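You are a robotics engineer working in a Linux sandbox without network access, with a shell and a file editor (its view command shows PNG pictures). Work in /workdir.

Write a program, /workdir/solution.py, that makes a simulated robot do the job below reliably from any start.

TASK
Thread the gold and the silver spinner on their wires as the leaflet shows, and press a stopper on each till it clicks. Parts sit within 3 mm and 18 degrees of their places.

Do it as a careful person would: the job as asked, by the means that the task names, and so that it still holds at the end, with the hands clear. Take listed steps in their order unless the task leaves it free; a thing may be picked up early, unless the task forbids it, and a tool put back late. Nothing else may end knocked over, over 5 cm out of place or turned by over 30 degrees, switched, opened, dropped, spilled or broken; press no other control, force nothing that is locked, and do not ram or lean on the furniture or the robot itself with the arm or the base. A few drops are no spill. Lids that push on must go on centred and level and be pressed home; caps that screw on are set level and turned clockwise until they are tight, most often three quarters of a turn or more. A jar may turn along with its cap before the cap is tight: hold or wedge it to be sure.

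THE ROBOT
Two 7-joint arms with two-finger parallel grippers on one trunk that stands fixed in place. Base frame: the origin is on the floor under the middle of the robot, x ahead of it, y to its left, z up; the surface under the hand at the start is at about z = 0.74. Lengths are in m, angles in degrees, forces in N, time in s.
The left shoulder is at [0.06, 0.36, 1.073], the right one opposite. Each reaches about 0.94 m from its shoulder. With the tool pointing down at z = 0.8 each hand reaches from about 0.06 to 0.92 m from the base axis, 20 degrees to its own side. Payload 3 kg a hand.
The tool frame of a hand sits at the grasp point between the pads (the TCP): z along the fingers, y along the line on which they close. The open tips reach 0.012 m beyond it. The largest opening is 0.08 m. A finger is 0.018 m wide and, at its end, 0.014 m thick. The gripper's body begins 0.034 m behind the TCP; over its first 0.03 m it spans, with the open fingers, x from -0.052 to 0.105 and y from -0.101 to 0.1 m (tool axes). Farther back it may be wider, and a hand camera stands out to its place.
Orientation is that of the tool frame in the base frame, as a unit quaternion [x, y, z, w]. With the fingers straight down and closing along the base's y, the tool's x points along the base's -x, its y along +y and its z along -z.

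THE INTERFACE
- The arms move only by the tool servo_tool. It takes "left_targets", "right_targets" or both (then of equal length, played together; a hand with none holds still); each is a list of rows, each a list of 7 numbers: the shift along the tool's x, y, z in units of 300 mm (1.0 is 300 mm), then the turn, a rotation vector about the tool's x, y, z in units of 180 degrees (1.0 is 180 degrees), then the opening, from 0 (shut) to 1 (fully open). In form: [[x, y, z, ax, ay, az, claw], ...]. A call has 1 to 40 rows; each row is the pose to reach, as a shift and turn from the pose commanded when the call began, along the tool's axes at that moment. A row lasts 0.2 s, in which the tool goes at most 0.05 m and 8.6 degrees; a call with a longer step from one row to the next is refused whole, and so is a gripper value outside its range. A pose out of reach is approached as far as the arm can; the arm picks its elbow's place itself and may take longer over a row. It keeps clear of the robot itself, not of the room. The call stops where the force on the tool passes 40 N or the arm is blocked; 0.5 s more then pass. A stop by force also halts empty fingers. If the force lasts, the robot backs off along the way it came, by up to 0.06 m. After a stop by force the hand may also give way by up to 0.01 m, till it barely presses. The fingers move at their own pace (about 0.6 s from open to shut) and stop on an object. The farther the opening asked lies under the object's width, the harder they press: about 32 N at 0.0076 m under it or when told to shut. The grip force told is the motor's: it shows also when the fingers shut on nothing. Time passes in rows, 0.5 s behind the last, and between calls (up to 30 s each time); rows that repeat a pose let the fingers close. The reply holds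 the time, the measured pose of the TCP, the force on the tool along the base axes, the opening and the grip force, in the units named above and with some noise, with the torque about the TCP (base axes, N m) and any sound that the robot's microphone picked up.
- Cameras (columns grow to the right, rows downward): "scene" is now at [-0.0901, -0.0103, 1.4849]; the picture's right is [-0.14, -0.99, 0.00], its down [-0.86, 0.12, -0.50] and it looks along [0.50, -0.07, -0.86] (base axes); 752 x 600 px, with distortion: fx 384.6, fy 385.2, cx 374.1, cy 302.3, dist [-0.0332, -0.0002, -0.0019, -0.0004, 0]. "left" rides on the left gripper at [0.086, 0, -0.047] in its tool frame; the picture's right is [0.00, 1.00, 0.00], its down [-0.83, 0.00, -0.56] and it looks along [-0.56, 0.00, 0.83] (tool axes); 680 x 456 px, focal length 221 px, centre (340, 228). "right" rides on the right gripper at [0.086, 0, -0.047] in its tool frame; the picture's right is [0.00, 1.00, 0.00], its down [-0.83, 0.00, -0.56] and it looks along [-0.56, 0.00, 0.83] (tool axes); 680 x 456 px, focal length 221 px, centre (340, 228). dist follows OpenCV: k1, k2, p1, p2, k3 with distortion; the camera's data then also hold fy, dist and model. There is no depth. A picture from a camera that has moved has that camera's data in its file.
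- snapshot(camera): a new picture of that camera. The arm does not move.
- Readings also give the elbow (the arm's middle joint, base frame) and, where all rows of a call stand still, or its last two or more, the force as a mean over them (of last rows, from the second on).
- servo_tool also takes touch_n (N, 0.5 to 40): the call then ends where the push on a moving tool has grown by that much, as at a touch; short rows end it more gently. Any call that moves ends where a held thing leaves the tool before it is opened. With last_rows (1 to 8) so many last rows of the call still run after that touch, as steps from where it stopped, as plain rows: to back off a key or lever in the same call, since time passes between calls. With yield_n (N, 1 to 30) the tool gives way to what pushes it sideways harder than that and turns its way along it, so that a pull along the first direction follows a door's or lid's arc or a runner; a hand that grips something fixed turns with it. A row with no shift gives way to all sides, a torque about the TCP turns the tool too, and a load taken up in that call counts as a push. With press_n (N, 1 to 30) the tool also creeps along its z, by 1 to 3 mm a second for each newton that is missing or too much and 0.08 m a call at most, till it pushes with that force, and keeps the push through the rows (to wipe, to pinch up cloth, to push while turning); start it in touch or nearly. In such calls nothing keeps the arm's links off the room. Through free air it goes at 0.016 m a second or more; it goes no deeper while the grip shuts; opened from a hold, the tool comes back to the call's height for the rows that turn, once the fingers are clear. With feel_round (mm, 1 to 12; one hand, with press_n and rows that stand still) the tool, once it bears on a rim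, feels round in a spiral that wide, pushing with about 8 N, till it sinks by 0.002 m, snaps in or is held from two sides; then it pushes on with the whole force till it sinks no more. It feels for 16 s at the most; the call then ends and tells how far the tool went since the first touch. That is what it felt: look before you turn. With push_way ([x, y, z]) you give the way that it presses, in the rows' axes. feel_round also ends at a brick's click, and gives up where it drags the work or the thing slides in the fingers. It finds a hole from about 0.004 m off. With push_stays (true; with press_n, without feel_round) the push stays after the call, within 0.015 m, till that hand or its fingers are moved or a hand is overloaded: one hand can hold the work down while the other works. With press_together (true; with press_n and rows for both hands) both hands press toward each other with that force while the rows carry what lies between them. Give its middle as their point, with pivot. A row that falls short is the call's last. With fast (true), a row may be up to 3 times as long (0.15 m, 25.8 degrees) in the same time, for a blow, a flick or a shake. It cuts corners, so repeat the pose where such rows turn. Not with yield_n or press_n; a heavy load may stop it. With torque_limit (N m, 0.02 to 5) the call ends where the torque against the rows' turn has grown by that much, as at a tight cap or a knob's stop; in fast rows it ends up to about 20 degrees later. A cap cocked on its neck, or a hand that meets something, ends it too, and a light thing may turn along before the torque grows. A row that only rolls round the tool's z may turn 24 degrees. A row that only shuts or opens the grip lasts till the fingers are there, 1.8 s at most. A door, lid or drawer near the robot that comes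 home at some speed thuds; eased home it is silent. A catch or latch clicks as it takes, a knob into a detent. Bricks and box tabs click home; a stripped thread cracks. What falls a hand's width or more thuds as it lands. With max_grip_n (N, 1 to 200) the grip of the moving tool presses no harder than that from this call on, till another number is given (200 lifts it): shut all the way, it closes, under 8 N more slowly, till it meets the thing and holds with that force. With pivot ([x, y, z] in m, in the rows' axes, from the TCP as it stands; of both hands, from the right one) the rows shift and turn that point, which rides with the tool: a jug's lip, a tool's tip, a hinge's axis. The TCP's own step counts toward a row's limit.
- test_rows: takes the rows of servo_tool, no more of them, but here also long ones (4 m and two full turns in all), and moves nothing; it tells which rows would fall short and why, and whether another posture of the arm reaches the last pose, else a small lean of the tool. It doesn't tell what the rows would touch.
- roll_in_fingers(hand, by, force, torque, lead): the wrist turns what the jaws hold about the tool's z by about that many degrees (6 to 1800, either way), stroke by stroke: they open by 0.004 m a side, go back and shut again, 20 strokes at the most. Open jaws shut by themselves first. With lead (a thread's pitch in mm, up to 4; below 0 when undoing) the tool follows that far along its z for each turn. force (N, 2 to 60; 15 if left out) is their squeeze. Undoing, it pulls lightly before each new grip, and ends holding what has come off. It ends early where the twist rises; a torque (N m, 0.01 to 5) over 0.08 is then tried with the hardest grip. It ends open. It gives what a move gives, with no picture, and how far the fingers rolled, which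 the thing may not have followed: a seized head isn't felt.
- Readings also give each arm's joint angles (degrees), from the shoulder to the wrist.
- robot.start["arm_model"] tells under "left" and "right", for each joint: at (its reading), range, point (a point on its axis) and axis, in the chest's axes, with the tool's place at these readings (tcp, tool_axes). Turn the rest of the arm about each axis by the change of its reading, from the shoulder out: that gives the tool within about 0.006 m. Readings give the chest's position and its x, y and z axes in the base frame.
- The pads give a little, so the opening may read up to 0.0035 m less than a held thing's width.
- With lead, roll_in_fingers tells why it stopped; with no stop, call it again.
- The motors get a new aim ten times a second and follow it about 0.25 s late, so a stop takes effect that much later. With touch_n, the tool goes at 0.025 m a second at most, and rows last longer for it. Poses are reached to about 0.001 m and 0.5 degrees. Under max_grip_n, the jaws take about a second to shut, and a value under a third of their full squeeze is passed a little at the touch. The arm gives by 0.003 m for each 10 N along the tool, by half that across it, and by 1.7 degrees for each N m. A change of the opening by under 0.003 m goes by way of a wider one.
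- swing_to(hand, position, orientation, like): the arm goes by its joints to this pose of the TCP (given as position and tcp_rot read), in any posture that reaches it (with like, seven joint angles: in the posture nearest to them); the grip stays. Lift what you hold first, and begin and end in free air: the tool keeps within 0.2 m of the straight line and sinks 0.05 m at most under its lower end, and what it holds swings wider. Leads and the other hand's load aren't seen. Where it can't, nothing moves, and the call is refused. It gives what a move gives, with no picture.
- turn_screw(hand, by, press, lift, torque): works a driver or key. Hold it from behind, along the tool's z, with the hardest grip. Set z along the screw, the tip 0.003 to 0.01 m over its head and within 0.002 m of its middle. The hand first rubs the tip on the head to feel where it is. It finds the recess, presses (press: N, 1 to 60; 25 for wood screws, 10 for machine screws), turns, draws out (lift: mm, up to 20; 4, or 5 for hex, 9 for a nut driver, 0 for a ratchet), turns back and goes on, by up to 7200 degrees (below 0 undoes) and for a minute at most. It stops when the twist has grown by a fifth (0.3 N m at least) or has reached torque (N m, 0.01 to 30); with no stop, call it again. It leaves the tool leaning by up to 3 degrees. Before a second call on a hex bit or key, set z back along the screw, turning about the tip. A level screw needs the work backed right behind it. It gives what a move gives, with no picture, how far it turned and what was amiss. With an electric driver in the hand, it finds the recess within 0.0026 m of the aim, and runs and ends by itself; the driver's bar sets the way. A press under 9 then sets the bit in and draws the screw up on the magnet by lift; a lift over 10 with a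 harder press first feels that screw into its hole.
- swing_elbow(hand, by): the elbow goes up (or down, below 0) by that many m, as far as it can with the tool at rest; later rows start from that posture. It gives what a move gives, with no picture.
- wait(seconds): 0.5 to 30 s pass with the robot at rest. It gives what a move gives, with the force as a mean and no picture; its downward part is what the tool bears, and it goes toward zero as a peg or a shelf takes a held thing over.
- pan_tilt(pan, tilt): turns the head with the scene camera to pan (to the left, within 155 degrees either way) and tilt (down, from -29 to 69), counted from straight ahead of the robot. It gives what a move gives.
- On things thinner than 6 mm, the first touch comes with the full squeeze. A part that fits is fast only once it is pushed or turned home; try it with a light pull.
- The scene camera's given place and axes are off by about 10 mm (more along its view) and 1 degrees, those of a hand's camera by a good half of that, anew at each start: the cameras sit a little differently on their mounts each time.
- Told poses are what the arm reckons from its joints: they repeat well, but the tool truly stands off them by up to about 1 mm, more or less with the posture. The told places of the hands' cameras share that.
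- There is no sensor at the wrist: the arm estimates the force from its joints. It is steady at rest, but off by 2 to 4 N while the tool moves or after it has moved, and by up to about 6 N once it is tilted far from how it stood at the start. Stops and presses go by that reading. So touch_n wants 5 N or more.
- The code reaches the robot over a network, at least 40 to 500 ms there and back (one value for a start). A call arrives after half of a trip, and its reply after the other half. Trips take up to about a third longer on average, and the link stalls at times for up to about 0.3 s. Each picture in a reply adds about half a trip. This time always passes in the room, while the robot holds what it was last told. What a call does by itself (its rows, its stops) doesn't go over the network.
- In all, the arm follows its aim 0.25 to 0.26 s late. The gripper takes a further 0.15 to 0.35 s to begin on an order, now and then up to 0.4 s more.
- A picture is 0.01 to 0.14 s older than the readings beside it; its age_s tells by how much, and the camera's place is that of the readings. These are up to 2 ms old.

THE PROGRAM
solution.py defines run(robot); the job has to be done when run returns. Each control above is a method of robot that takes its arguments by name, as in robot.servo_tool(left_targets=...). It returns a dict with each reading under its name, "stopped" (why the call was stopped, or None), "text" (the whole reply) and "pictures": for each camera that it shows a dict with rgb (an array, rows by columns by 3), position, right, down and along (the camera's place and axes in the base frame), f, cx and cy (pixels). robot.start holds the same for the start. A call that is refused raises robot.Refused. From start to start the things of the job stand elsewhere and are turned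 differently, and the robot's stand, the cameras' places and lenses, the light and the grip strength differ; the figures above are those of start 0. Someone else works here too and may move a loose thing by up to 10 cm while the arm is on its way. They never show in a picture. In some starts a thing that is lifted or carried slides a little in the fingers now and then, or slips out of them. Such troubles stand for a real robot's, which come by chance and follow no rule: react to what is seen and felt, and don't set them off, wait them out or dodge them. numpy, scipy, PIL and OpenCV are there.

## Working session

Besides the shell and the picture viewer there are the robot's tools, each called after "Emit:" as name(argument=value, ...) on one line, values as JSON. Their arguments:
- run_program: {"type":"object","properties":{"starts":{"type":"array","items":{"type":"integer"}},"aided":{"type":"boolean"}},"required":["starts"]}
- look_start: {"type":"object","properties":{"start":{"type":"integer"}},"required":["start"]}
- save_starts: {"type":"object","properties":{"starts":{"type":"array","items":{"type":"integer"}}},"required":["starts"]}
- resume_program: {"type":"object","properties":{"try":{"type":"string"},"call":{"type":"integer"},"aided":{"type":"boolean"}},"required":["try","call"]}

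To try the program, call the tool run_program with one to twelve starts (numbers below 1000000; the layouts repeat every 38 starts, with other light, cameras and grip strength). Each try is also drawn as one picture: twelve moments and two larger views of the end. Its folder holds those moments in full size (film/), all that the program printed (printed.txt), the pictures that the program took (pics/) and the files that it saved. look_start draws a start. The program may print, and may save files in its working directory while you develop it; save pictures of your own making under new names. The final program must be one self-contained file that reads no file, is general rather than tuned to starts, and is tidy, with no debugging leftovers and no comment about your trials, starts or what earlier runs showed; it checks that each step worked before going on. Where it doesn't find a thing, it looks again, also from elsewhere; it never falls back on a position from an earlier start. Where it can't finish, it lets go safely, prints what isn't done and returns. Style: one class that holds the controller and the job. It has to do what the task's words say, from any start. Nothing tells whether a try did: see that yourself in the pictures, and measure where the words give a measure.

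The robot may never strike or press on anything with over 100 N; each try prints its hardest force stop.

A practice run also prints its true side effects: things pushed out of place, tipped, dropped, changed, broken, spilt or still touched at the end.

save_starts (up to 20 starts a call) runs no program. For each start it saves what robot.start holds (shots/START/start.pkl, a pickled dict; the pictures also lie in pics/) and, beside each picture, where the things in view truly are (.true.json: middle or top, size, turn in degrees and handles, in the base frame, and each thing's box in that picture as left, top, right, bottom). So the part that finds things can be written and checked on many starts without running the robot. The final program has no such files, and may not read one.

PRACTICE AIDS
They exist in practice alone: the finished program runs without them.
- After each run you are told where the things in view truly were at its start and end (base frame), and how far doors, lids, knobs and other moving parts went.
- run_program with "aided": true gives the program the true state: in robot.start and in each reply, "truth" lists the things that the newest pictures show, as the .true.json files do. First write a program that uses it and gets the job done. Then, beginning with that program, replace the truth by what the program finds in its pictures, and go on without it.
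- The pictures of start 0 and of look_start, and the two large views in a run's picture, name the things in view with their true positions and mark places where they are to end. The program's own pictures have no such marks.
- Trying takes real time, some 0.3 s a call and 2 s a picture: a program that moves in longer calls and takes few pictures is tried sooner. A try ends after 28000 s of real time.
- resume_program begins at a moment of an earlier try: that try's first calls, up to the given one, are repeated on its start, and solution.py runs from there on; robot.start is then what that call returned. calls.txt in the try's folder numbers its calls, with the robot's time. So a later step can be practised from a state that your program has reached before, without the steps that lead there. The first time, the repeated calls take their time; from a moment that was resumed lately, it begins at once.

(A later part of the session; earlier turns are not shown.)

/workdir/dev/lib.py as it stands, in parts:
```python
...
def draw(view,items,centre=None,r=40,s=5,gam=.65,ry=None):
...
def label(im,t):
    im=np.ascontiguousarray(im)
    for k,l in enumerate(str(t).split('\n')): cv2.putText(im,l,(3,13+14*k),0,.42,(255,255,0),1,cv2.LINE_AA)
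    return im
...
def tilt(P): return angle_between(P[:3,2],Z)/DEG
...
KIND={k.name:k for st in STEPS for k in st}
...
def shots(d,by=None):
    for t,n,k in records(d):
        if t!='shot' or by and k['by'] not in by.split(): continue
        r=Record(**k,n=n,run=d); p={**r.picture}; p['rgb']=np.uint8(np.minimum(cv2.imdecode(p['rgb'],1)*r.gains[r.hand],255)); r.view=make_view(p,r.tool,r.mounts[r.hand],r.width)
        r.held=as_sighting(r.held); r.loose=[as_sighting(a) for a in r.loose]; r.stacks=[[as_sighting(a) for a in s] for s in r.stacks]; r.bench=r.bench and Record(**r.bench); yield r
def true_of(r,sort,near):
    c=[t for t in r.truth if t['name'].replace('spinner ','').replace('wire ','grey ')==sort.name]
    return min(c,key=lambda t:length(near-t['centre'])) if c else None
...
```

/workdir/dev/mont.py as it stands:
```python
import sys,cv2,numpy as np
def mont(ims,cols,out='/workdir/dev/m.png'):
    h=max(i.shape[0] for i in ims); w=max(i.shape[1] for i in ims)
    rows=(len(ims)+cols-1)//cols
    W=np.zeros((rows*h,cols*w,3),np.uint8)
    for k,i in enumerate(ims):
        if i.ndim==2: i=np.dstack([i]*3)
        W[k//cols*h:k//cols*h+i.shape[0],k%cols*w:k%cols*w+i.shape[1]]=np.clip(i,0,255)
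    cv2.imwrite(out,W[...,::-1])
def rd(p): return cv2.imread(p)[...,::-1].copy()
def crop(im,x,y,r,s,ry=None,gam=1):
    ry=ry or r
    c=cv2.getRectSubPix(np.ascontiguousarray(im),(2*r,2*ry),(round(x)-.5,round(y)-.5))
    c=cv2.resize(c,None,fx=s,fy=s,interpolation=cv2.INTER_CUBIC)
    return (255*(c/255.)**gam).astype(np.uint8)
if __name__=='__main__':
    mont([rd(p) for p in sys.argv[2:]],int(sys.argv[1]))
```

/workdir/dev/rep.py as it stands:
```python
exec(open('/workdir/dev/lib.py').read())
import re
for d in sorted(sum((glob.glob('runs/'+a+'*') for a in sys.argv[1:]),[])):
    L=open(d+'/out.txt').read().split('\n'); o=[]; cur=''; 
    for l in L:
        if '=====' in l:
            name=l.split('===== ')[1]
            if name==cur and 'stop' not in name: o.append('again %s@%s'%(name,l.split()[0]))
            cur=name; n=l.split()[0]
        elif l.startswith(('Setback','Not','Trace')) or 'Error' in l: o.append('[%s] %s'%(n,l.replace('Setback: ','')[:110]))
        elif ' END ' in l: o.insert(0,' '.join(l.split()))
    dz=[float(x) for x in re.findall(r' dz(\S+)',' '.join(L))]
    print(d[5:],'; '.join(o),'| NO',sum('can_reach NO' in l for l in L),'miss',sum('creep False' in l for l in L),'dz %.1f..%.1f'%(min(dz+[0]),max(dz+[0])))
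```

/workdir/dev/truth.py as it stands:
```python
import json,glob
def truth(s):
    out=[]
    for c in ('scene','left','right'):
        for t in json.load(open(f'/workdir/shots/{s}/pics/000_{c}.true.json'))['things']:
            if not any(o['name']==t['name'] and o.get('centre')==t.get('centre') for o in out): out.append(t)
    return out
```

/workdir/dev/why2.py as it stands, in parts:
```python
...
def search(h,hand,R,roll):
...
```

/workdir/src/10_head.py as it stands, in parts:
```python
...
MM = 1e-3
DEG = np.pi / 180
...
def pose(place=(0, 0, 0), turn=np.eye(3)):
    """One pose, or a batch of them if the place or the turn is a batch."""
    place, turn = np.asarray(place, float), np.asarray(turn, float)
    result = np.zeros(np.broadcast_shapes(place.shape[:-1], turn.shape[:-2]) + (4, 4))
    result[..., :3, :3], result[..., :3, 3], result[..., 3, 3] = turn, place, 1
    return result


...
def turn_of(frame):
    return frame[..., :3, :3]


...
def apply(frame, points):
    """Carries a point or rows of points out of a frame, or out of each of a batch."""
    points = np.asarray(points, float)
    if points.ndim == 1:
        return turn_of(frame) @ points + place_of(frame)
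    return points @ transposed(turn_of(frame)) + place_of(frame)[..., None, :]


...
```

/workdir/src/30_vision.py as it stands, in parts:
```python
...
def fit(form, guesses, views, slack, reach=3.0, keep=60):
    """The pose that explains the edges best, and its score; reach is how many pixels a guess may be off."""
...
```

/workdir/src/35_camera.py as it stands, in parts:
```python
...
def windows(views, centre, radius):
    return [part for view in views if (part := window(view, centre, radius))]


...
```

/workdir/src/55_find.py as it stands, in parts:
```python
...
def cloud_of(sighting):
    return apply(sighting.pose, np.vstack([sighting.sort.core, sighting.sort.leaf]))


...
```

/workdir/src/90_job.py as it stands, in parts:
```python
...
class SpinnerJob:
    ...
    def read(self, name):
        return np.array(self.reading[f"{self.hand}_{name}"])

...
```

```bash
cd /workdir && cat dev/plan1.py dev/exam1.py dev/pushlog.sh dev/lib.py dev/sub.py
```

```text
exec(open('/workdir/dev/lib.py').read())
STEP=eval(sys.argv[2]) if len(sys.argv)>2 else [4]
for s in sorted(int(f[:-4]) for f in os.listdir('dev/cases'))[int(sys.argv[1])::2] if len(sys.argv[1])==1 else eval(sys.argv[1]):
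  b,L=case(s)
  for step,w in itertools.product(STEP,(0,1)):
        f=[f for f in L if f.sort is STEPS[step][w]]
        if len(f)<=w*(step==6): continue
        f=f[w*(step==6)]; C=[cloud_of(g) for g in L if g is not f and (any(g.sort is d for st in STEPS[step+1:] for d in st) or g.sort is STEPS[step][1])]+stack_clouds(b.jig,[step+w,step]); R=obstacles(b,C)
        G=wire_goal(b.jig,w,step,obstacles(b,C,[1-w])); o=[]
        for k in range(4):
            p=plan_carry([true_hold(f)],R,G,lambda h,t:0)
            if p and p.pick.cost<6: o and o.append('DIRECT '+describe(p)); break
            q=plan_carry(rough_holds(f),R,table_goal(b,R,place_of(f.pose),.02,0),lambda h,t:0); o.append('d %s r %s'%(p and '%.0f'%p.pick.cost,q and '%.0f'%(q.pick.cost)))
            if q and q.pick.cost<6: break
            t0=time.time(); st=plan_push(f,R,lambda h,t:0)
            if not st: o.append('NOPUSH'); break
            P=pushed(f,np.array([[st.pick.tool,st.place.tool]]),st.pick.opening)[0,-1]; M=P@inverse(f.pose); m0=middle_of(f); f.pose=rested(f,P[None],R[1])[0]
            o.append('push %s c%.0f o%d lean%.0f %s %.0f (%.0fs)'%(st.hand[0],st.pick.cost*3,st.pick.opening*1e3,lean_of(st.pick.tool),np.rint((middle_of(f)-m0)[:2]*1e3).astype(int),p6(M)[5],time.time()-t0))
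        if o: print(s,f.sort.name,'t%d'%tilt(f.pose),' | '.join(o).replace('None','-'),flush=True)
exec(open('/workdir/dev/lib.py').read())
ims=[]
for a in sys.argv[1:]:
    d,name,n0,n1=a.split(':'); sort=next(k for k in KIND.values() if k.name.startswith(name)); R=[r for r in shots(d) if int(n0)<=r.n<=int(n1)][-3:]
    t=true_of(R[-1],sort,place_of(R[-1].tool)) or true_of(R[0],sort,place_of(R[0].tool)); c=np.array(t['centre']); b=R[-1].bench; b.ground=ground_of(b)
    V=windows([r.view for r in R],c,sort.extent+20*MM); s=sight(sort,c,V,b,5*MM); print(a,'%.2f'%s.rating,tilt(s.pose),(middle_of(s)-c)*1e3,sort.colour)
    for r,v in zip(R,V):
        print('  score %.2f'%score(sort.shape,s.pose[None],[v])[0],np.nanmedian(tints_at(apply(s.pose,sort.inside),middle_of(s),sort.extent+8*MM,[v]),0))
        ims.append(label(draw(r.view,[(sort.shape,s.pose)],centre=c,r=50,s=3),r.n))
mont(ims,3)
for s in "$@"; do echo == $s; awk '/plan_push/{p=$0} /plan_carry [lr]/{c=$0} /choose_plan/{d=$0} / sight /{s=$0} /creep|set_jaws|!|Setback|READY|Error/{if(s){print s; print (d~/push/)?p:c}; s=""; d=""; print}' runs/$s/out.txt | sed -E 's/ +/ /g; s/TRUE err/E/; s/^ [0-9]+ [0-9]+ (plan_|creep)/  /; s/ b-?[0-9.]+ / /' | cut -c1-150; done
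import sys,glob,pickle,time,os
sys.path.insert(0,'/workdir/dev')
from mont import *
from truth import truth
for f in sorted(glob.glob('/workdir/src/[0-8]*.py')): exec(compile(open(f).read(),f,'exec'))
np.set_printoptions(precision=2,suppress=True,linewidth=200)
def draw(view,items,centre=None,r=40,s=5,gam=.65,ry=None):
    ry=ry or r
    if centre is None: centre=place_of(items[0][1])
    c=np.rint(np.clip(project(view,centre)[0],-500,1500))
    im=np.ascontiguousarray(crop(view.rgb,c[0],c[1],r,s,ry,gam=gam))
    for (form,P),col in zip(items,[(0,255,0),(0,200,255),(255,255,0)]*9):
        m=match(form,P[None],view,.8); px=project(view,m.points[0])[0]
        for q,sh,su in zip(px,m.shown[0],m.support[0]):
            if sh: cv2.circle(im,tuple(np.rint(((q-c+[r,ry]+.5)*s-.5)*16).astype(int).tolist()),20,col if su>.3 else (255,0,0),-1,cv2.LINE_AA,4)
    return im
def label(im,t):
    im=np.ascontiguousarray(im)
    for k,l in enumerate(str(t).split('\n')): cv2.putText(im,l,(3,13+14*k),0,.42,(255,255,0),1,cv2.LINE_AA)
    return im
def mk(rgb,cam):
    h=np.ones((456,680),bool); h[3:-3,3:-3]=0
    return Record(rgb=rgb,camera=cam,f=220.8,centre=np.array([339.5,227.5]),hidden=h,edges=None)
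def fit_dims(maker,q,groups,sd,slack=[.01]*3+[.3]*3,widths=(2,2,1.5,1.5,1,1,.8,.8,.7,.7)):
    """groups: list of [pose, views]"""
    q=np.array(q,float); q0=q.copy(); n=len(q); sd=np.broadcast_to(sd,n)
    for wd in widths:
        H=np.diag(1/sd**2); b=-(q-q0)/sd**2; keep=[]
        f=maker(q); fs=[maker(q+d*1e-3) for d in np.eye(n)]
        for g in groups:
            A=[]
            for v in g[1]:
                m=match(f,g[0][None],v,wd); p=m.pull[0]; pts=m.points[0]
                Jq=np.array([((outline(k,g[0][None],place_of(v.camera))[0][0]-pts)*p*1e3).sum(1) for k in fs]).T
                A.append(np.c_[p,np.cross(pts-place_of(g[0]),p),Jq,m.miss[0]]*m.support[0][:,None]**.5)
            A=np.vstack(A); N=A.T@A; Pi=np.linalg.inv(N[:6,:6]+np.diag(1/np.maximum(g[2] if len(g)>2 else slack,1e-6)**2))
            S=N[6:,6:]-N[6:,:6]@Pi@N[:6,6:]; H+=S[:-1,:-1]; b+=S[:-1,-1]; keep.append((Pi,N))
        d=np.linalg.solve(H,b); q+=d
        for g,(Pi,N) in zip(groups,keep):
            s=Pi@(N[:6,-1]-N[:6,6:-1]@d); g[0]=pose(place_of(g[0])+s[:3],rotation(s[3:])@turn_of(g[0]))
    print('q',q,'sd',np.sqrt(np.diag(np.linalg.inv(H)))*.4)
    return q
def tilt(P): return angle_between(P[:3,2],Z)/DEG
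def pic(rgb,cam): return dict(rgb=rgb,position=cam[:3,3],right=cam[:3,0],down=cam[:3,1],along=cam[:3,2],f=220.8,cx=340,cy=228)
def p6(M): return np.r_[place_of(M)*1e3,rotation_vector(turn_of(M))/DEG]
S12=[0,3,4,6,7,11,15,16,21,22,25,29]
NOM=pose([.086,0,-.047],rotation(np.array([-26.79,-26.79,87.06])*DEG))
def survey(s,C=None):
    L=pickle.load(open(f'/workdir/runs/009_start{s}/log.pkl','rb')); C=pickle.load(open('/workdir/dev/cal9b.pkl','rb')) if C is None else C
    off={h:np.mean([place_of(l[4])-place_of(l[3]@inverse(NOM)) for l in L if l[0]==h],0) for h in SIDE}
    return [make_view(pic(l[2],l[3]),shifted(l[3]@inverse(NOM),off[l[0]]),C.get((s,l[0]),NOM),l[5]) for l in L]
def run8():
    x=np.array([-0.16,6.05,2.35,0.18,0.03,0.02]); C=pickle.load(open('/workdir/dev/cal9b.pkl','rb'))[0,'right']
    W={'a':.035,'b':.035,'done':.035,'body':.035}
    return [make_view(pic(l[1],l[2]),l[3],C,W.get(l[0],.0146 if i<17 else .0108)) for i,l in enumerate(pickle.load(open('/workdir/runs/008_start0/log.pkl','rb')))]
import warnings; warnings.simplefilter('ignore',RuntimeWarning)
KIND={k.name:k for st in STEPS for k in st}
def kind_of(t): return KIND[t['name'].replace('spinner ','').replace('wire ','grey ')]
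def parts_truth(s): return [t for t in truth(s%38) if 'board' not in t['name'] and 'jig' not in t['name']]
def scene(s):
    V=survey(s); b=pickle.load(open('/workdir/dev/bench9.pkl','rb'))[s]
    for i,v in enumerate(V): v.rgb=np.clip(v.rgb*b.gain['right' if i<8 else 'left'],0,255).astype('u1')
    return V,b
def true_sighting(t,V,b,n=4):
    k=kind_of(t); c=np.array(t['centre']); near=nearest_windows(V,c,45*MM,n,b.ground)
    return sight(k,c,near,b,3*MM+k.extent/4),near
def stack_clouds(jig,counts): return [cloud_of(Record(sort=STEPS[k][w],pose=on_wire(jig,w,seat_height(k)))) for w in (0,1) for k in range(counts[w])]
def pitch_of(T): return np.arctan2(T[2,0],-T[2,2])/DEG
def describe(p): return 'NONE' if not p else '%s c%.1f(%.1f,%.1f) p%d>%d w%d o%s'%(p.hand[0],p.cost,p.pick.cost,p.place.cost,round(pitch_of(p.pick.tool)),round(pitch_of(p.place.tool)),p.width*1e3,np.rint(place_of(inverse(p.grip))[::2]*1e3))
def topview(b,L,f,r=60,tool=None,op=None,txt=''):
    R=obstacles(b,[cloud_of(g) for g in L if g is not f])[1]; im=cv2.applyColorMap(np.uint8(np.minimum(np.sqrt(R.astype(float))*25,255)),cv2.COLORMAP_BONE)[...,::-1].copy()
    im[cells(cloud_of(f))]=(255,200,0); im[cells(apply(f.pose,f.sort.core))]=(255,0,0)
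    if tool is not None: p=fingers(op,op); im[cells(apply(tool,p[p[:,2]>0]))]=(0,255,0)
    c=cells(place_of(f.pose)); return label(cv2.resize(im[c[0]-r:c[0]+r,c[1]-r:c[1]+r][::-1,::-1],(240,240),interpolation=0),txt)
def case(s):
    b=pickle.load(open('dev/bench9.pkl','rb'))[s]; b.ground=ground_of(b); return b,[Record(sort=KIND[n],pose=P) for n,P in pickle.load(open('dev/loose9.pkl','rb'))[s]]
def records(d):
    with open(glob.glob(f'/workdir/runs/{d}/log.pkl')[0],'rb') as f:
        while f.peek(1): yield pickle.load(f)
def as_sighting(a): return a and Record(sort=KIND[a[0]],pose=a[1],rating=.5)
def shots(d,by=None):
    for t,n,k in records(d):
        if t!='shot' or by and k['by'] not in by.split(): continue
        r=Record(**k,n=n,run=d); p={**r.picture}; p['rgb']=np.uint8(np.minimum(cv2.imdecode(p['rgb'],1)*r.gains[r.hand],255)); r.view=make_view(p,r.tool,r.mounts[r.hand],r.width)
        r.held=as_sighting(r.held); r.loose=[as_sighting(a) for a in r.loose]; r.stacks=[[as_sighting(a) for a in s] for s in r.stacks]; r.bench=r.bench and Record(**r.bench); yield r
def true_of(r,sort,near):
    c=[t for t in r.truth if t['name'].replace('spinner ','').replace('wire ','grey ')==sort.name]
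    return min(c,key=lambda t:length(near-t['centre'])) if c else None
def run_scene(d):
    R=[]
    for r in shots(d,'survey'):
        R.append(r)
        if len(R)==16: break
    k=next(k for t,n,k in records(d) if k['bench']); b=Record(**k['bench']); b.ground=ground_of(b); V=[]; T={}
    for r in R:
        p={**r.picture}; p['rgb']=np.uint8(np.minimum(cv2.imdecode(p['rgb'],1)*k['gains'][r.hand],255)); V.append(make_view(p,r.tool,k['mounts'][r.hand],r.width))
        for t in r.truth:
            if t['name'].split()[-1] in ('bead','body','blade','stopper'): T[t['name'],'stopper' in t['name'] and tuple(np.round(t['centre'],2))]=t
    return V,b,list(T.values())
def case(s):
    b,L=pickle.load(open(f'/workdir/dev/cases/{s}.pkl','rb')); b=Record(**b); b.ground=ground_of(b); return b,[as_sighting(a) for a in L]
def save_case(s,b,F): pickle.dump(({k:v for k,v in vars(b).items() if k!='ground'},[(f.sort.name,f.pose) for f in F]),open(f'/workdir/dev/cases/{s}.pkl','wb'))
def views_of(s):
    return scene(s)[0] if s in S12 else run_scene(os.path.basename(glob.glob(f'/workdir/runs/01[578]_start{s}')[0]))[0]
def sub(f,a,b):
    import glob
    f=glob.glob(f'/workdir/src/{f}*')[0] if f[0].isdigit() else f
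    s=open(f).read(); assert s.count(a)==1,(f,a,s.count(a)); open(f,'w').write(s.replace(a,b))

def cut(f,a,b,new):
    import glob
    f=glob.glob(f'/workdir/src/{f}*')[0] if f[0].isdigit() else f
    s=open(f).read(); assert s.count(a)==1,(f,a,s.count(a)); i=s.index(a); j=s.index(b,i+1) if b else len(s); open(f,'w').write(s[:i]+new+s[j:])
```

```bash
cd /workdir && cat dev/top0.py; sh dev/pushlog.sh 026_start15 026_start37 026_start6 026_start21 | head -90
```

```text
exec(open('/workdir/dev/lib.py').read())
ims=[]
for s,name in eval(sys.argv[1]):
    b,L=case(s); f=max([f for f in L if f.sort.name.startswith(name)],key=lambda f:f.pose[0,3])
    ims.append(topview(b,[g for g in L if any(g.sort is d for st in STEPS[4:] for d in st)],f,r=110,txt='%d %s t%d\n%s'%(s,name,tilt(f.pose),np.rint(middle_of(f)*1e3))))
mont(ims,4)
== 026_start15
 66 160 sight 0.60/0.56 [881.2 125.4 747.2] t41 y-123 E [-0.4 -0.3 0.8] t40 y-123 
  push l c15.3 o6 lean13 by [ 8.6 -41.2] -> [865.6 106.3 747.2] t41 y-58 (17s)
   True 757.2:0/0 756.3:2/1 755.4:1/2 755.0:3/1 754.9:4/2
 78 192 ! row 3 (left hand): F changed by as much as was asked None [845.4 136.2 754.8] [1.6, 0.1, 3.6]
 119 297 sight 0.63/0.60 [881.3 125.3 747.1] t41 y-123 E [-0.4 -0.3 0.7] t40 y-123 
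  push l c15.3 o6 lean13 by [ 8.6 -41.2] -> [865.7 106.2 747.1] t41 y-58 (17s)
   True 757.8:0/0 756.8:1/1 755.8:2/2 754.9:2/2 754.9:3/2
 131 328 ! row 10 (left hand): F changed by as much as was asked None [852.5 99.8 755.3] [1.1, 0.3, -1.9]
 185 467 sight 0.59/0.48 [884.3 118.5 747. ] t41 y-104 E [-0.2 0.2 -0.3] t41 y-104 
  push l c19.5 o78 lean38 by [-29.6 -37.4] -> [867.1 91.3 747. ] t41 y-65 (14s)
   False 767.1:0/0 766.0:-1/0 765.1:-0/1 764.8:3/2 764.6:5/2
 201 508 ! row 11 (left hand): F changed by as much as was asked None [856.2 65.6 764.7] [1.1, -2.3, -1.5]
 251 618 sight 0.57/0.58 [874.2 89.8 747. ] t40 y-85 E [-0.2 0.1 0.3] t40 y-85 
  push l c24.6 o78 lean27 by [ -2.2 -48.5] -> [873.4 60.3 747. ] t40 y-57 (14s)
   True 769.0:0/0 768.0:-1/2 767.1:0/2 766.1:0/2 765.1:-2/1
 280 676 Setback there is no way to grip the gold blade
 319 769 sight 0.64/0.60 [878. 82.9 747.1] t41 y-88 E [-0.2 0.2 -0.2] t42 y-89 
  push l c19.7 o6 lean35 by [-20.5 -27.8] -> [870. 69.2 747.1] t41 y-63 (12s)
   True 761.2:0/0 760.2:0/1 759.3:1/1 758.4:-1/2 757.4:-0/2
 349 838 sight -0.01/-0.01 [895.1 41.4 753.9] t140 y123 E [6.7 4.9 8.4] t87 y-105 
  push l c20.1 o6 lean35 by [-20.5 -27.8] -> [870. 69.2 747.1] t41 y-63 (13s)
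 349 838 Setback the gold blade isn't where it was seen
== 026_start37
 38 63 Setback there is no way to grip the silver blade
 52 146 Setback there is no way to grip the silver blade
 65 200 Setback there is no way to grip the silver blade
 78 255 Setback there is no way to grip the silver blade
 91 309 Setback there is no way to grip the silver blade
 118 412 sight 0.41/0.43 [859.4 -9.8 746.5] t41 y-162 E [0.5 0.2 0.2] t40 y-162 
  push NONE (25s)
 118 412 Setback there is no way to grip the silver blade
 145 507 sight 0.38/0.44 [859.7 -9.6 747. ] t40 y-162 E [0.9 0.2 0.4] t40 y-162 
  push NONE (21s)
 145 507 Setback there is no way to grip the silver blade
== 026_start6
 88 286 sight 0.46/0.49 [ 797.5 -134.9 746.3] t50 y-67 E [-0.3 0.2 -0.7] t52 y-65 
  push r c5.0 o78 lean29 by [-44.7 29.5] -> [ 768.9 -129.9 746.3] t50 y-23 (25s)
   True 771.7:0/0 770.9:-0/0 769.8:1/0 768.8:0/1 767.9:2/1
 127 431 sight 0.04/0.14 [ 772.8 -148.4 748.8] t48 y-3 E [ 6.9 -5.2 -2.7] t87 y4 
  push r c5.1 o78 lean29 by [-44.7 29.5] -> [ 768.9 -129.9 746.3] t50 y-23 (23s)
 127 431 Setback the silver blade isn't where it was seen
 154 507 sight 0.21/0.08 [ 598.3 -211.9 754. ] t46 y-42 E [-174. -75.7 3.9] t87 y4 
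  push r c1.3 o6 lean2 by [ 15.3 115.2] -> [ 641.8 -124.8 749.2] t40 y-143 (37s)
 154 507 Setback the silver blade isn't where it was seen
 202 617 sight 0.09/0.17 [ 615.2 -247.9 755.1] t55 y-51 E [-165.9 -114.7 4.6] t87 y4 
  carry r c2.7(0.5,0.6) p0>0 w9 o[1.5 7. ] 
 207 628 READY lay 4.508323593057982
 211 636 Setback the silver blade is not in the fingers
 303 878 sight 0.21/0.24 [637.7 56.8 767.3] t47 y103 E [-148. 229.6 17.8] t87 y4 
  push l c3.0 o6 lean31 by [47.6 75.7] -> [670.5 112.8 767.3] t47 y-145 (27s)
   True 783.3:0/0 782.4:-0/1 781.2:-1/1 780.4:0/1 780.4:2/1
 364 1063 sight 0.19/0.07 [635.2 57.5 773.7] t122 y90 E [-149.1 230. 21.1] t87 y4 
  carry l c7.0(2.9,0.3) p8>0 w9 o[-0. 8.] (9s)
 366 1063 READY lay 6.880233625654542
 370 1083 Setback the silver blade is not in the fingers
 436 1264 sight 0.26/0.17 [637.8 60.8 762.8] t21 y107 E [-147.4 231.1 4.2] t87 y4 
  push l c13.1 o78 lean26 by [ -3.5 -46.7] -> [637.1 51.2 762.8] t21 y101 (26s)
   True 776.4:0/0 775.7:-0/0 774.7:1/1 773.6:0/1 772.8:1/1
== 026_start21
```

```bash
cd /workdir && export OMP_NUM_THREADS=1 && python dev/top0.py "[(15,'gold bl'),(37,'silver bl'),(3,'gold bl'),(3,'silver bl'),(6,'silver bl'),(13,'gold bl'),(13,'silver bl'),(5,'grey'),(8,'nickel'),(8,'red'),(19,'white'),(36,'green')]"
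```

```text
(no output)
```

View /workdir/dev/m.png

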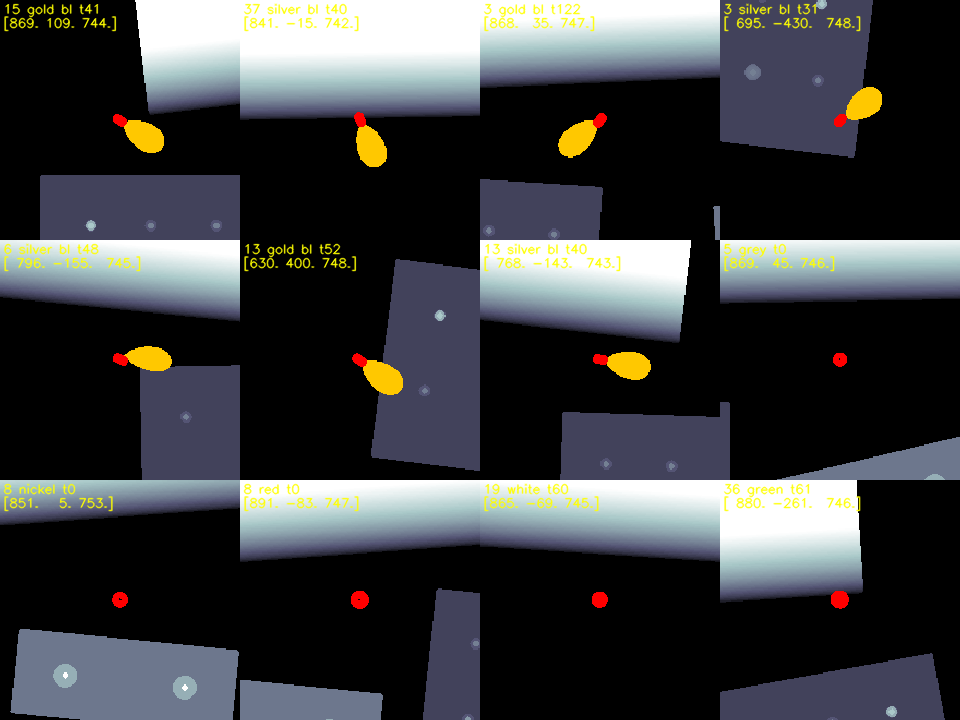

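```bash
cd /workdir && export OMP_NUM_THREADS=1 && cat > dev/edge0.py <<'EOF'
exec(open('/workdir/dev/lib.py').read())
ims=[]
for d,name,n0,n1 in (('026_start6','silver bl',115,128),('026_start15','gold bl',335,350)):
    sort=next(k for k in KIND.values() if k.name.startswith(name)); R=[r for r in shots(d) if n0<=r.n<=n1+12]
    R=[r for r in R if true_of(r,sort,Z) and true_of(r,sort,Z)['tilt']>80][:4]
    t=true_of(R[0],sort,Z); c=np.array(t['centre']); print(d,[r.n for r in R],t)
    V=windows([r.view for r in R],c,sort.extent+20*MM)
    G=pose(c,Rotation.random(20000,random_state=0).as_matrix())@pose(-sort.middle)
    G=G[np.abs(G[:,2,2])<.3]
    P,q=fit(sort.shape,G,V,[4*MM]*3+[.3]*3,reach=3,keep=200); print('%.2f'%q,'up',P[2,:3],'tilt',tilt(P),'sleeve z',P[2,3]*1e3,'low',cloud_of(Record(sort=sort,pose=P))[:,2].min(),Rotation.from_matrix(turn_of(P)).as_euler('ZXY')/DEG,(apply(P,sort.middle)-c)*1e3)
    for r in R: ims.append(label(draw(r.view,[(sort.shape,P)],centre=c,r=40,s=3),r.n))
mont(ims,4)
EOF
python dev/edge0.py
```

```text
026_start6 [117, 124, 127, 132] {'name': 'silver spinner blade', 'centre': [0.783, -0.153, 0.749], 'size': [0.035, 0.024, 0.04], 'yaw': 4.0, 'tilt': 87, 'foot_top_z': [0.73, 0.767]}
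0.46 up [ 0.37 -0.93  0.08] tilt 85.66064497018115 sleeve z 743.7242474378309 low 0.7387224576161371 [-73.52 -67.68 -78.51] [-0.36  0.23 -1.38]
026_start15 [337, 341, 344, 349] {'name': 'gold spinner blade', 'centre': [0.882, 0.055, 0.749], 'size': [0.035, 0.024, 0.04], 'yaw': -105.0, 'tilt': 87, 'foot_top_z': [0.73, 0.767]}
0.50 up [0.4  0.91 0.07] tilt 86.24510233352734 sleeve z 742.5316826743003 low 0.7382944429656435 [-24.61  66.04 -80.72] [ 1.23  0.13 -2.05]
```

View /workdir/dev/m.png

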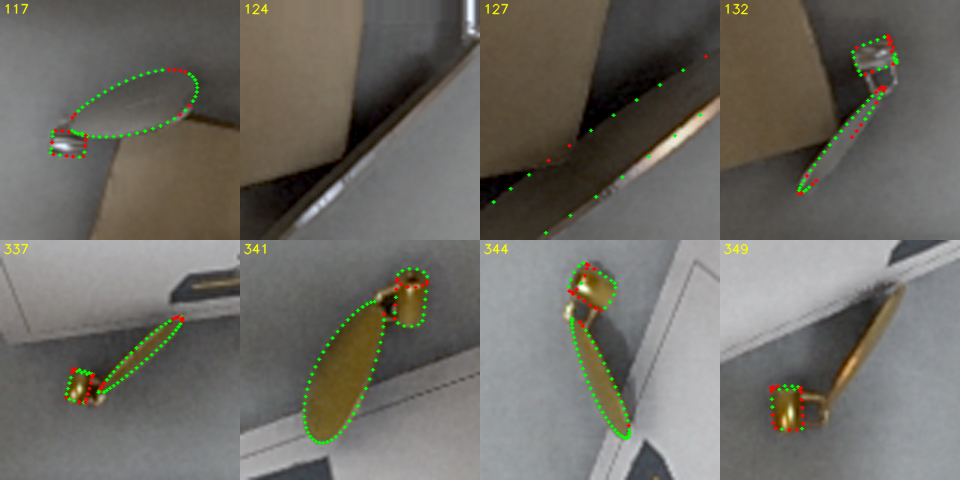

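```bash
cd /workdir && export OMP_NUM_THREADS=1 && grep -n -A32 "def rough_holds" old/src_rim/60_plan.py | cut -c1-170 | head -60; grep -n -B1 -A16 "def rim_holds" old/src_rim/60_plan.py | cut -c1-170; python dev/rep.py 023 025 | cut -c1-420
```

```text
128:def rough_holds(sighting):
129-    """Holds that are only good for laying a part elsewhere; their poses are about upright, whatever the part's is."""
130-    sort, frame = sighting.sort, true_hold(sighting).poses[0]
131-    middle = pose(apply(frame, sort.waist * Z), spun(np.arctan2(-frame[0, 1], frame[1, 1]) / DEG))
132-    if sort.family == "blade":
133-        return [hold(rolled, 2 * sort.radius + 2 * MM, both_ways(40, 10), leaf=apply(inverse(rolled) @ frame, sort.leaf))
134-                for rolled in middle @ pose(MM * Z, rotation(np.outer([0, -13, 13], DEG * X)))] + rim_holds(sighting, middle)
135-    if sort.family == "body" and abs(frame[2, 2]) < 0.7:
136-        return [hold(middle, 2 * sort.radius + 2 * MM, both_ways(40, 10))]
137-    return [hold(spun_round(middle), 2 * min(sort.extent, sort.radius + 3 * MM))]
138-
139-
140-def rim_holds(blade, upright):
141-    """The holds across a blade's leaf and from end to end; for the latter the finger at the lower end is lower."""
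142-    cloud, sides = cloud_of(blade), apply(blade.pose, LEAF_WAIST + np.outer([-0.5, 0.5], LEAF_WIDTH * Y))
143-    along = cloud @ upright[:3, 0]
144-    ends = cloud[[along.argmin(), along.argmax()]]
145-    holds = []
146-    for (one, other), spins in ((sides, both_ways(30, 10)), (ends, both_ways(15, 5))):
147-        low, span = min(one[2], other[2]), (other - one) * [1, 1, 0.25]
148-        level = unit(np.cross(span, Z))
149-        frame = pose([*(one + other)[:2] / 2, cloud[:, 2].min() / 2 + low / 2 + FEEL],
150-                     np.column_stack([level, unit(span), np.cross(level, unit(span))]))
151-        holds.append(hold(frame, length(span), spins, rim=max(low - cloud[:, 2].min(), 0.7 * MM)))
152-    return holds
153-
154-
155-def pinches(leaf, grip):
156-    x, y, z = apply(inverse(grip), leaf).T
157-    return np.any((np.abs(x) < 9.5 * MM) & (z < 12.5 * MM) & (np.abs(y) > 3.5 * MM))
158-
159-
160-def rim_costs(held, grips, xs):
139-
140:def rim_holds(blade, upright):
141-    """The holds across a blade's leaf and from end to end; for the latter the finger at the lower end is lower."""
142-    cloud, sides = cloud_of(blade), apply(blade.pose, LEAF_WAIST + np.outer([-0.5, 0.5], LEAF_WIDTH * Y))
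143-    along = cloud @ upright[:3, 0]
144-    ends = cloud[[along.argmin(), along.argmax()]]
145-    holds = []
146-    for (one, other), spins in ((sides, both_ways(30, 10)), (ends, both_ways(15, 5))):
147-        low, span = min(one[2], other[2]), (other - one) * [1, 1, 0.25]
148-        level = unit(np.cross(span, Z))
149-        frame = pose([*(one + other)[:2] / 2, cloud[:, 2].min() / 2 + low / 2 + FEEL],
150-                     np.column_stack([level, unit(span), np.cross(level, unit(span))]))
151-        holds.append(hold(frame, length(span), spins, rim=max(low - cloud[:, 2].min(), 0.7 * MM)))
152-    return holds
153-
154-
155-def pinches(leaf, grip):
156-    x, y, z = apply(inverse(grip), leaf).T
023_start11 792 1072 END cpu 166 [7, 7]; [401] the gold blade is not in the fingers.; again gold blade@443; again gold blade@505 | NO 0 miss 4 dz -0.9..1.4
023_start13 781 1081 END cpu 221 [7, 7]; [426] the silver blade is not in the fingers.; again silver blade@469; again silver blade@527 | NO 0 miss 4 dz -1.4..3.0
023_start15 699 1000 END cpu 186 [4, 7]; [393] there is no way to grip the gold blade.; again gold blade@398; [398] there is no way to grip the gold blade.; again gold blade@411; [411] there is no way to grip the gold blade.; again gold blade@424; [424] there is no way to grip the gold blade.; again gold blade@437; [437] there is no way to grip the gold blade.; again gold blade@450; [450] there is no way to grip the 
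023_start16 1241 2268 END cpu 356 [7, 6]; [625] the grey stopper isn't where it was seen.; [689] the grey stopper isn't where it was seen.; [702] the grey stopper isn't where it was seen.; [763] there is no way to grip the grey stopper.; [852] the grey stopper isn't where it was seen.; [916] the grey stopper isn't where it was seen.; [974] the grey stopper isn't where it was seen.; [1079] the grey stopper isn't where
023_start20 859 1187 END cpu 258 [7, 7]; [432] the silver blade is not in the fingers.; again silver blade@475; [475] the silver blade is not in the fingers.; again silver blade@523; again silver blade@579; [719] the grey stopper isn't where it was seen.; [784] the grey stopper isn't where it was seen. | NO 0 miss 5 dz -1.3..1.2
023_start24 818 1186 END cpu 196 [7, 7]; again gold blade@431; [654] the grey stopper isn't where it was seen. | NO 0 miss 3 dz -1.3..2.0
023_start26 657 1023 END cpu 146 [7, 7] | NO 0 miss 2 dz -1.5..1.4
023_start27 678 1008 END cpu 183 [7, 7] | NO 0 miss 2 dz -1.7..1.3
023_start28 708 961 END cpu 187 [7, 7]; [0] the red bead isn't where it was seen.; again red bead@44 | NO 0 miss 2 dz -1.6..1.5
023_start3 1037 1689 END cpu 458 [7, 1]; [158] the nickel body isn't where it was seen.; again nickel body@171; [171] the nickel body isn't where it was seen.; again nickel body@266; again gold blade@480; [480] the gold blade can't be brought over its wire.; again gold blade@549; [549] the gold blade can't be brought over its wire.; again gold blade@623; [623] the gold blade isn't where it was seen.; again gold blade
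023_start4 820 1158 END cpu 184 [7, 7]; again gold blade@437; again silver blade@555 | NO 0 miss 3 dz -1.1..1.8
023_start6 794 1433 END cpu 172 [7, 7]; again silver blade@501 | NO 2 miss 3 dz -1.8..2.3
025_start15 1079 1500 END cpu 232 [4, 7]; again gold blade@420; again gold blade@463; again gold blade@519; again gold blade@575; again gold blade@632; again gold blade@689; again gold blade@746; again gold blade@798; again gold blade@851; [1030] Not done: the gold spinner lacks its gold blade, orange bead, grey stopper, because too many tries went wrong. | NO 0 miss 12 dz -0.8..1.6
025_start16 807 1340 END cpu 173 [7, 7]; [268] the white bead is not in the fingers.; again white bead@292 | NO 0 miss 3 dz -1.4..1.2
025_start3 1554 2458 END cpu 300 [5, 6]; again gold blade@450; again gold blade@511; again gold blade@572; again gold blade@631; [918] the orange bead isn't on its wire.; again orange bead@972; [1213] Not done: the gold spinner lacks its orange bead, grey stopper, because the orange bead isn't to be seen.; [1213] Not done: the gold blade doesn't point outward.; [1213] Not done: the silver spinner lacks its grey stopp
025_start35 912 1618 END cpu 242 [7, 7]; again gold blade@398; again gold blade@445; again gold blade@493; again gold blade@540; again gold blade@588 | NO 0 miss 8 dz -1.5..1.6
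025_start37 1190 1955 END cpu 368 [7, 4]; [431] the fingers didn't touch the silver blade.; again silver blade@489; [489] the fingers didn't touch the silver blade.; again silver blade@560; [560] the fingers didn't touch the silver blade.; again silver blade@623; [623] the fingers didn't touch the silver blade.; again silver blade@686; [686] the fingers didn't touch the silver blade.; again silver blade@749; [749] th
025_start7 701 1063 END cpu 180 [7, 7] | NO 0 miss 4 dz -1.3..1.0
```

```bash
cd /workdir && ls runs/026_start15 && sed -n 128,134p runs/026_start15/calls.txt | cut -c1-250; sh dev/pushlog.sh 026_start13 026_start3 | head -50
```

```text
calls.txt
film
film.png
log.pkl
out.txt
pics
printed.txt
solution.py
128 325.8 s servo_tool
129 327.0 s servo_tool
130 328.2 s servo_tool
131 330.8 s servo_tool
132 332.0 s servo_tool
133 333.8 s servo_tool
134 333.9 s test_rows
== 026_start13
 68 217 sight 0.47/0.43 [ 771.8 -123.8 746.5] t42 y-102 E [-0.1 -0.2 0.5] t40 y-101 
  push r c2.8 o6 lean13 by [-39.2 -86.4] -> [ 746.4 -197.8 746.5] t42 y-2 (32s)
   False 757.1:0/0 756.2:0/0 755.2:0/0 755.1:2/1 755.1:4/1
 98 320 sight 0.07/0.17 [ 767.6 -166.2 746.4] t58 y69 E [ 0.5 41.4 4. ] t40 y-101 
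  push l c14.0 o6 lean23 by [-43.4 -39.5] -> [ 745.7 -151.1 746.5] t42 y-34 (31s)
 98 320 Setback the silver blade isn't where it was seen
 139 433 sight 0.52/0.43 [ 767.7 -168.3 746.8] t41 y-102 E [-0.2 0.3 0.6] t40 y-101 
  push r c1.7 o6 lean11 by [ -1.3 -55.5] -> [ 763.6 -214.1 746.8] t41 y-132 (23s)
   False 756.7:0/0 755.8:0/0 754.8:-0/0 754.4:2/0 754.3:4/1
 168 525 sight 0.10/0.14 [ 763.2 -216.7 749.2] t128 y67 E [ 8.4 36.3 5.1] t40 y-116 
  push r c16.3 o6 lean13 by [ 16.4 -39.2] -> [ 776.3 -198. 746.8] t41 y-145 (23s)
 168 525 Setback the silver blade isn't where it was seen
 208 603 sight 0.46/0.43 [ 764. -215.2 746.8] t41 y-115 E [ 0.2 -0. 0.5] t40 y-116 
  carry r c5.2(2.2,1.1) p1>-40 w7 o[3. 8.] 
 210 603 READY thread 2.2475746888405883
== 026_start3
 83 227 sight 0.58/0.51 [881.3 19.7 751.3] t119 y113 E [-0.3 -0.4 0.2] t120 y114 
  push l c17.2 o6 lean27 by [-36.1 -94.4] -> [845.7 18.6 751.3] t119 y-96 (28s)
   False 758.5:0/0 757.4:-0/0 756.5:-0/0 756.2:1/1 756.2:4/1
 116 332 sight -0.06/-0.06 [879. 14.3 745.9] t58 y132 E [ 1.3 19.1 2.3] t120 y-147 
  push l c22.7 o78 lean35 by [-54.6 -38.1] -> [854.4 34.6 751.3] t119 y-143 (24s)
 116 332 Setback the gold blade isn't where it was seen
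 154 445 sight 0.58/0.43 [880. 12.3 751.4] t119 y-145 E [-0.6 -0.6 -0. ] t120 y-147 
  push l c10.5 o78 lean44 by [ 43.3 101.3] -> [856.3 64.1 751.4] t119 y10 (29s)
   True 767.8:0/0 766.5:1/0 765.8:-0/1 764.9:1/1 764.8:3/0
 185 552 sight -0.09/-0.09 [861.3 20.7 745.3] t47 y-78 E [ 0.1 -43. -2. ] t120 y-104 
  push l c27.0 o78 lean39 by [36.7 76. ] -> [854.8 65.5 751.4] t119 y-30 (26s)
 185 552 Setback the gold blade isn't where it was seen
 223 613 sight 0.53/0.46 [877. 61.5 751.2] t119 y-101 E [-0.6 -0.5 0.1] t120 y-104 
  carry l c9.2(4.2,0.5) p38>30 w9 o[-4.5 7. ] 
 225 613 READY lay 8.24811256531541
 229 623 set_jaws width 6.8 F[1.2 1.2 0.7] 
 234 630 ! row 12 (left hand): F changed by as much as was asked None [573.9 -20.6 761.5] [0.6, 0.1, 3.1]
 264 680 sight 0.54/0.53 [571.9 -21.7 751. ] t116 y-164 E [-1.2 0.3 -1. ] t120 y-158 
  carry r c11.8(1.1,9.1) p36>-80 w7 o[-1.5 7. ] 
 266 680 READY thread 1.09540047946735
```

```bash
cd /workdir && export OMP_NUM_THREADS=1 && cat > dev/stat1.py <<'EOF'
import glob,re,sys,numpy as np,collections
G=collections.defaultdict(list); B=collections.defaultdict(list)
for f in sorted(sum((glob.glob('runs/'+a+'*/out.txt') for a in sys.argv[1:]),[])):
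    for l in open(f):
        if '=====' in l: name=l.split('===== ')[1].strip()
        m=re.search(r' sight (\S+)/(\S+) .*TRUE err \[(.*?)\]',l)
        if m:
            e=np.linalg.norm([float(x) for x in m[3].split()]); (G if e<4 else B)[name].append((float(m[1]),float(m[2]),f[5:-8],l.split()[0]))
for n in G:
    g=sorted(G[n]); b=sorted(B[n])[::-1]; print('%-13s'%n,len(g),'good low',[x[0] for x in g[:5]],'med',g[len(g)//2][0],'| bad',len(b),[x[0] for x in b[:6]], g[0][2:])
EOF
python dev/stat1.py 023 024 025 026
```

```text
red bead      65 good low [0.47, 0.48, 0.48, 0.49, 0.49] med 0.65 | bad 2 [0.73, 0.12] ('025_start15', '40')
green bead    62 good low [0.37, 0.39, 0.39, 0.39, 0.39] med 0.55 | bad 0 [] ('025_start7', '82')
brass body    54 good low [0.26, 0.35, 0.35, 0.35, 0.39] med 0.6 | bad 0 [] ('025_start7', '127')
nickel body   69 good low [0.11, 0.18, 0.2, 0.2, 0.21] med 0.41 | bad 0 [] ('023_start3', '265')
yellow bead   60 good low [0.37, 0.38, 0.4, 0.4, 0.4] med 0.6 | bad 0 [] ('025_start7', '218')
white bead    53 good low [0.26, 0.28, 0.36, 0.41, 0.42] med 0.63 | bad 0 [] ('025_start3', '263')
black bead    42 good low [0.58, 0.61, 0.62, 0.62, 0.62] med 0.69 | bad 21 [0.84, 0.82, 0.82, 0.81, 0.8, 0.79] ('025_start7', '302')
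blue bead     57 good low [0.55, 0.57, 0.62, 0.62, 0.62] med 0.69 | bad 18 [0.8, 0.79, 0.79, 0.79, 0.76, 0.75] ('025_start37', '328')
gold blade    383 good low [0.27, 0.29, 0.3, 0.3, 0.32] med 0.59 | bad 10 [0.55, 0.52, 0.48, 0.46, 0.33, 0.26] ('025_start35', '604')
silver blade  278 good low [0.26, 0.32, 0.32, 0.33, 0.33] med 0.44 | bad 41 [0.42, 0.4, 0.39, 0.28, 0.26, 0.26] ('023_start6', '462')
orange bead   45 good low [0.49, 0.49, 0.55, 0.56, 0.57] med 0.65 | bad 21 [0.77, 0.76, 0.75, 0.74, 0.73, 0.71] ('025_start7', '531')
pink bead     51 good low [0.4, 0.4, 0.41, 0.42, 0.42] med 0.54 | bad 12 [0.64, 0.63, 0.63, 0.6, 0.59, 0.51] ('023_start27', '559')
grey stopper  121 good low [0.14, 0.19, 0.21, 0.22, 0.23] med 0.43 | bad 4 [0.28, 0.19, -0.29, -0.4] ('023_start20', '796')
```

```bash
cd /workdir && awk '/=====/{n=$4} n=="black" && / sight /' runs/025_start*/out.txt | cut -c1-120 | head -8; grep -h " sight " runs/025_start35/out.txt | awk '$1>590 && $1<620' | cut -c1-120
```

```text
 300   416 sight 0.79/0.79 b0.65 [786.8  40.1 754.2] t0 y-0 TRUE err [ 3.8  3.1 -5.8] t0 y90 
 303   418 sight 0.69/0.69 b1.45 [783.5  37.3 760.1] t0 y0 TRUE err [0.5 0.3 0.1] t0 y90 
 306   421 sight 0.65/0.52 b1.61 [783.4  37.2 760.4] t0 y-0 TRUE err [0.4 0.2 0.4] t0 y90 
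 405   706 sight 0.72/0.72 b0.62 [832.7  77.2 754.3] t0 y-0 TRUE err [ 3.7  3.2 -5.7] t0 y89 
 408   710 sight 0.70/0.69 b1.28 [828.8  75.1 759.4] t0 y0 TRUE err [-0.2  1.1 -0.6] t0 y89 
 411   714 sight 0.69/0.61 b1.56 [828.7  75.  759.6] t0 y-0 TRUE err [-0.3  1.  -0.4] t0 y89 
 301   436 sight 0.78/0.78 b0.49 [778.9  59.2 754.2] t0 y-0 TRUE err [ 2.9 -2.8 -5.8] t0 y87 
 304   439 sight 0.75/0.74 b1.35 [776.2  61.5 759.9] t0 y-0 TRUE err [ 0.2 -0.5 -0.1] t0 y87 
 601  1068 sight 0.35/0.49 b-0.18 [773.3 352.  756.3] t15 y132 TRUE err [0.  0.5 1.6] t40 y132 
 604  1072 sight 0.27/0.35 b-0.19 [775.  349.9 751.5] t22 y132 TRUE err [ 1.  -0.8 -1.2] t40 y132 
 607  1077 sight 0.48/0.43 b0.00 [776.1 349.  745.5] t42 y134 TRUE err [ 0.7 -0.3 -0.6] t40 y132 
 612  1086 sight 0.49/0.48 b0.33 [775.8 349.3 746.1] t42 y132 TRUE err [ 0.5 -0.   0. ] t40 y132 
 617  1094 sight 0.48/0.42 b0.28 [775.9 349.3 746. ] t42 y132 TRUE err [ 0.5 -0.  -0. ] t40 y132 
```

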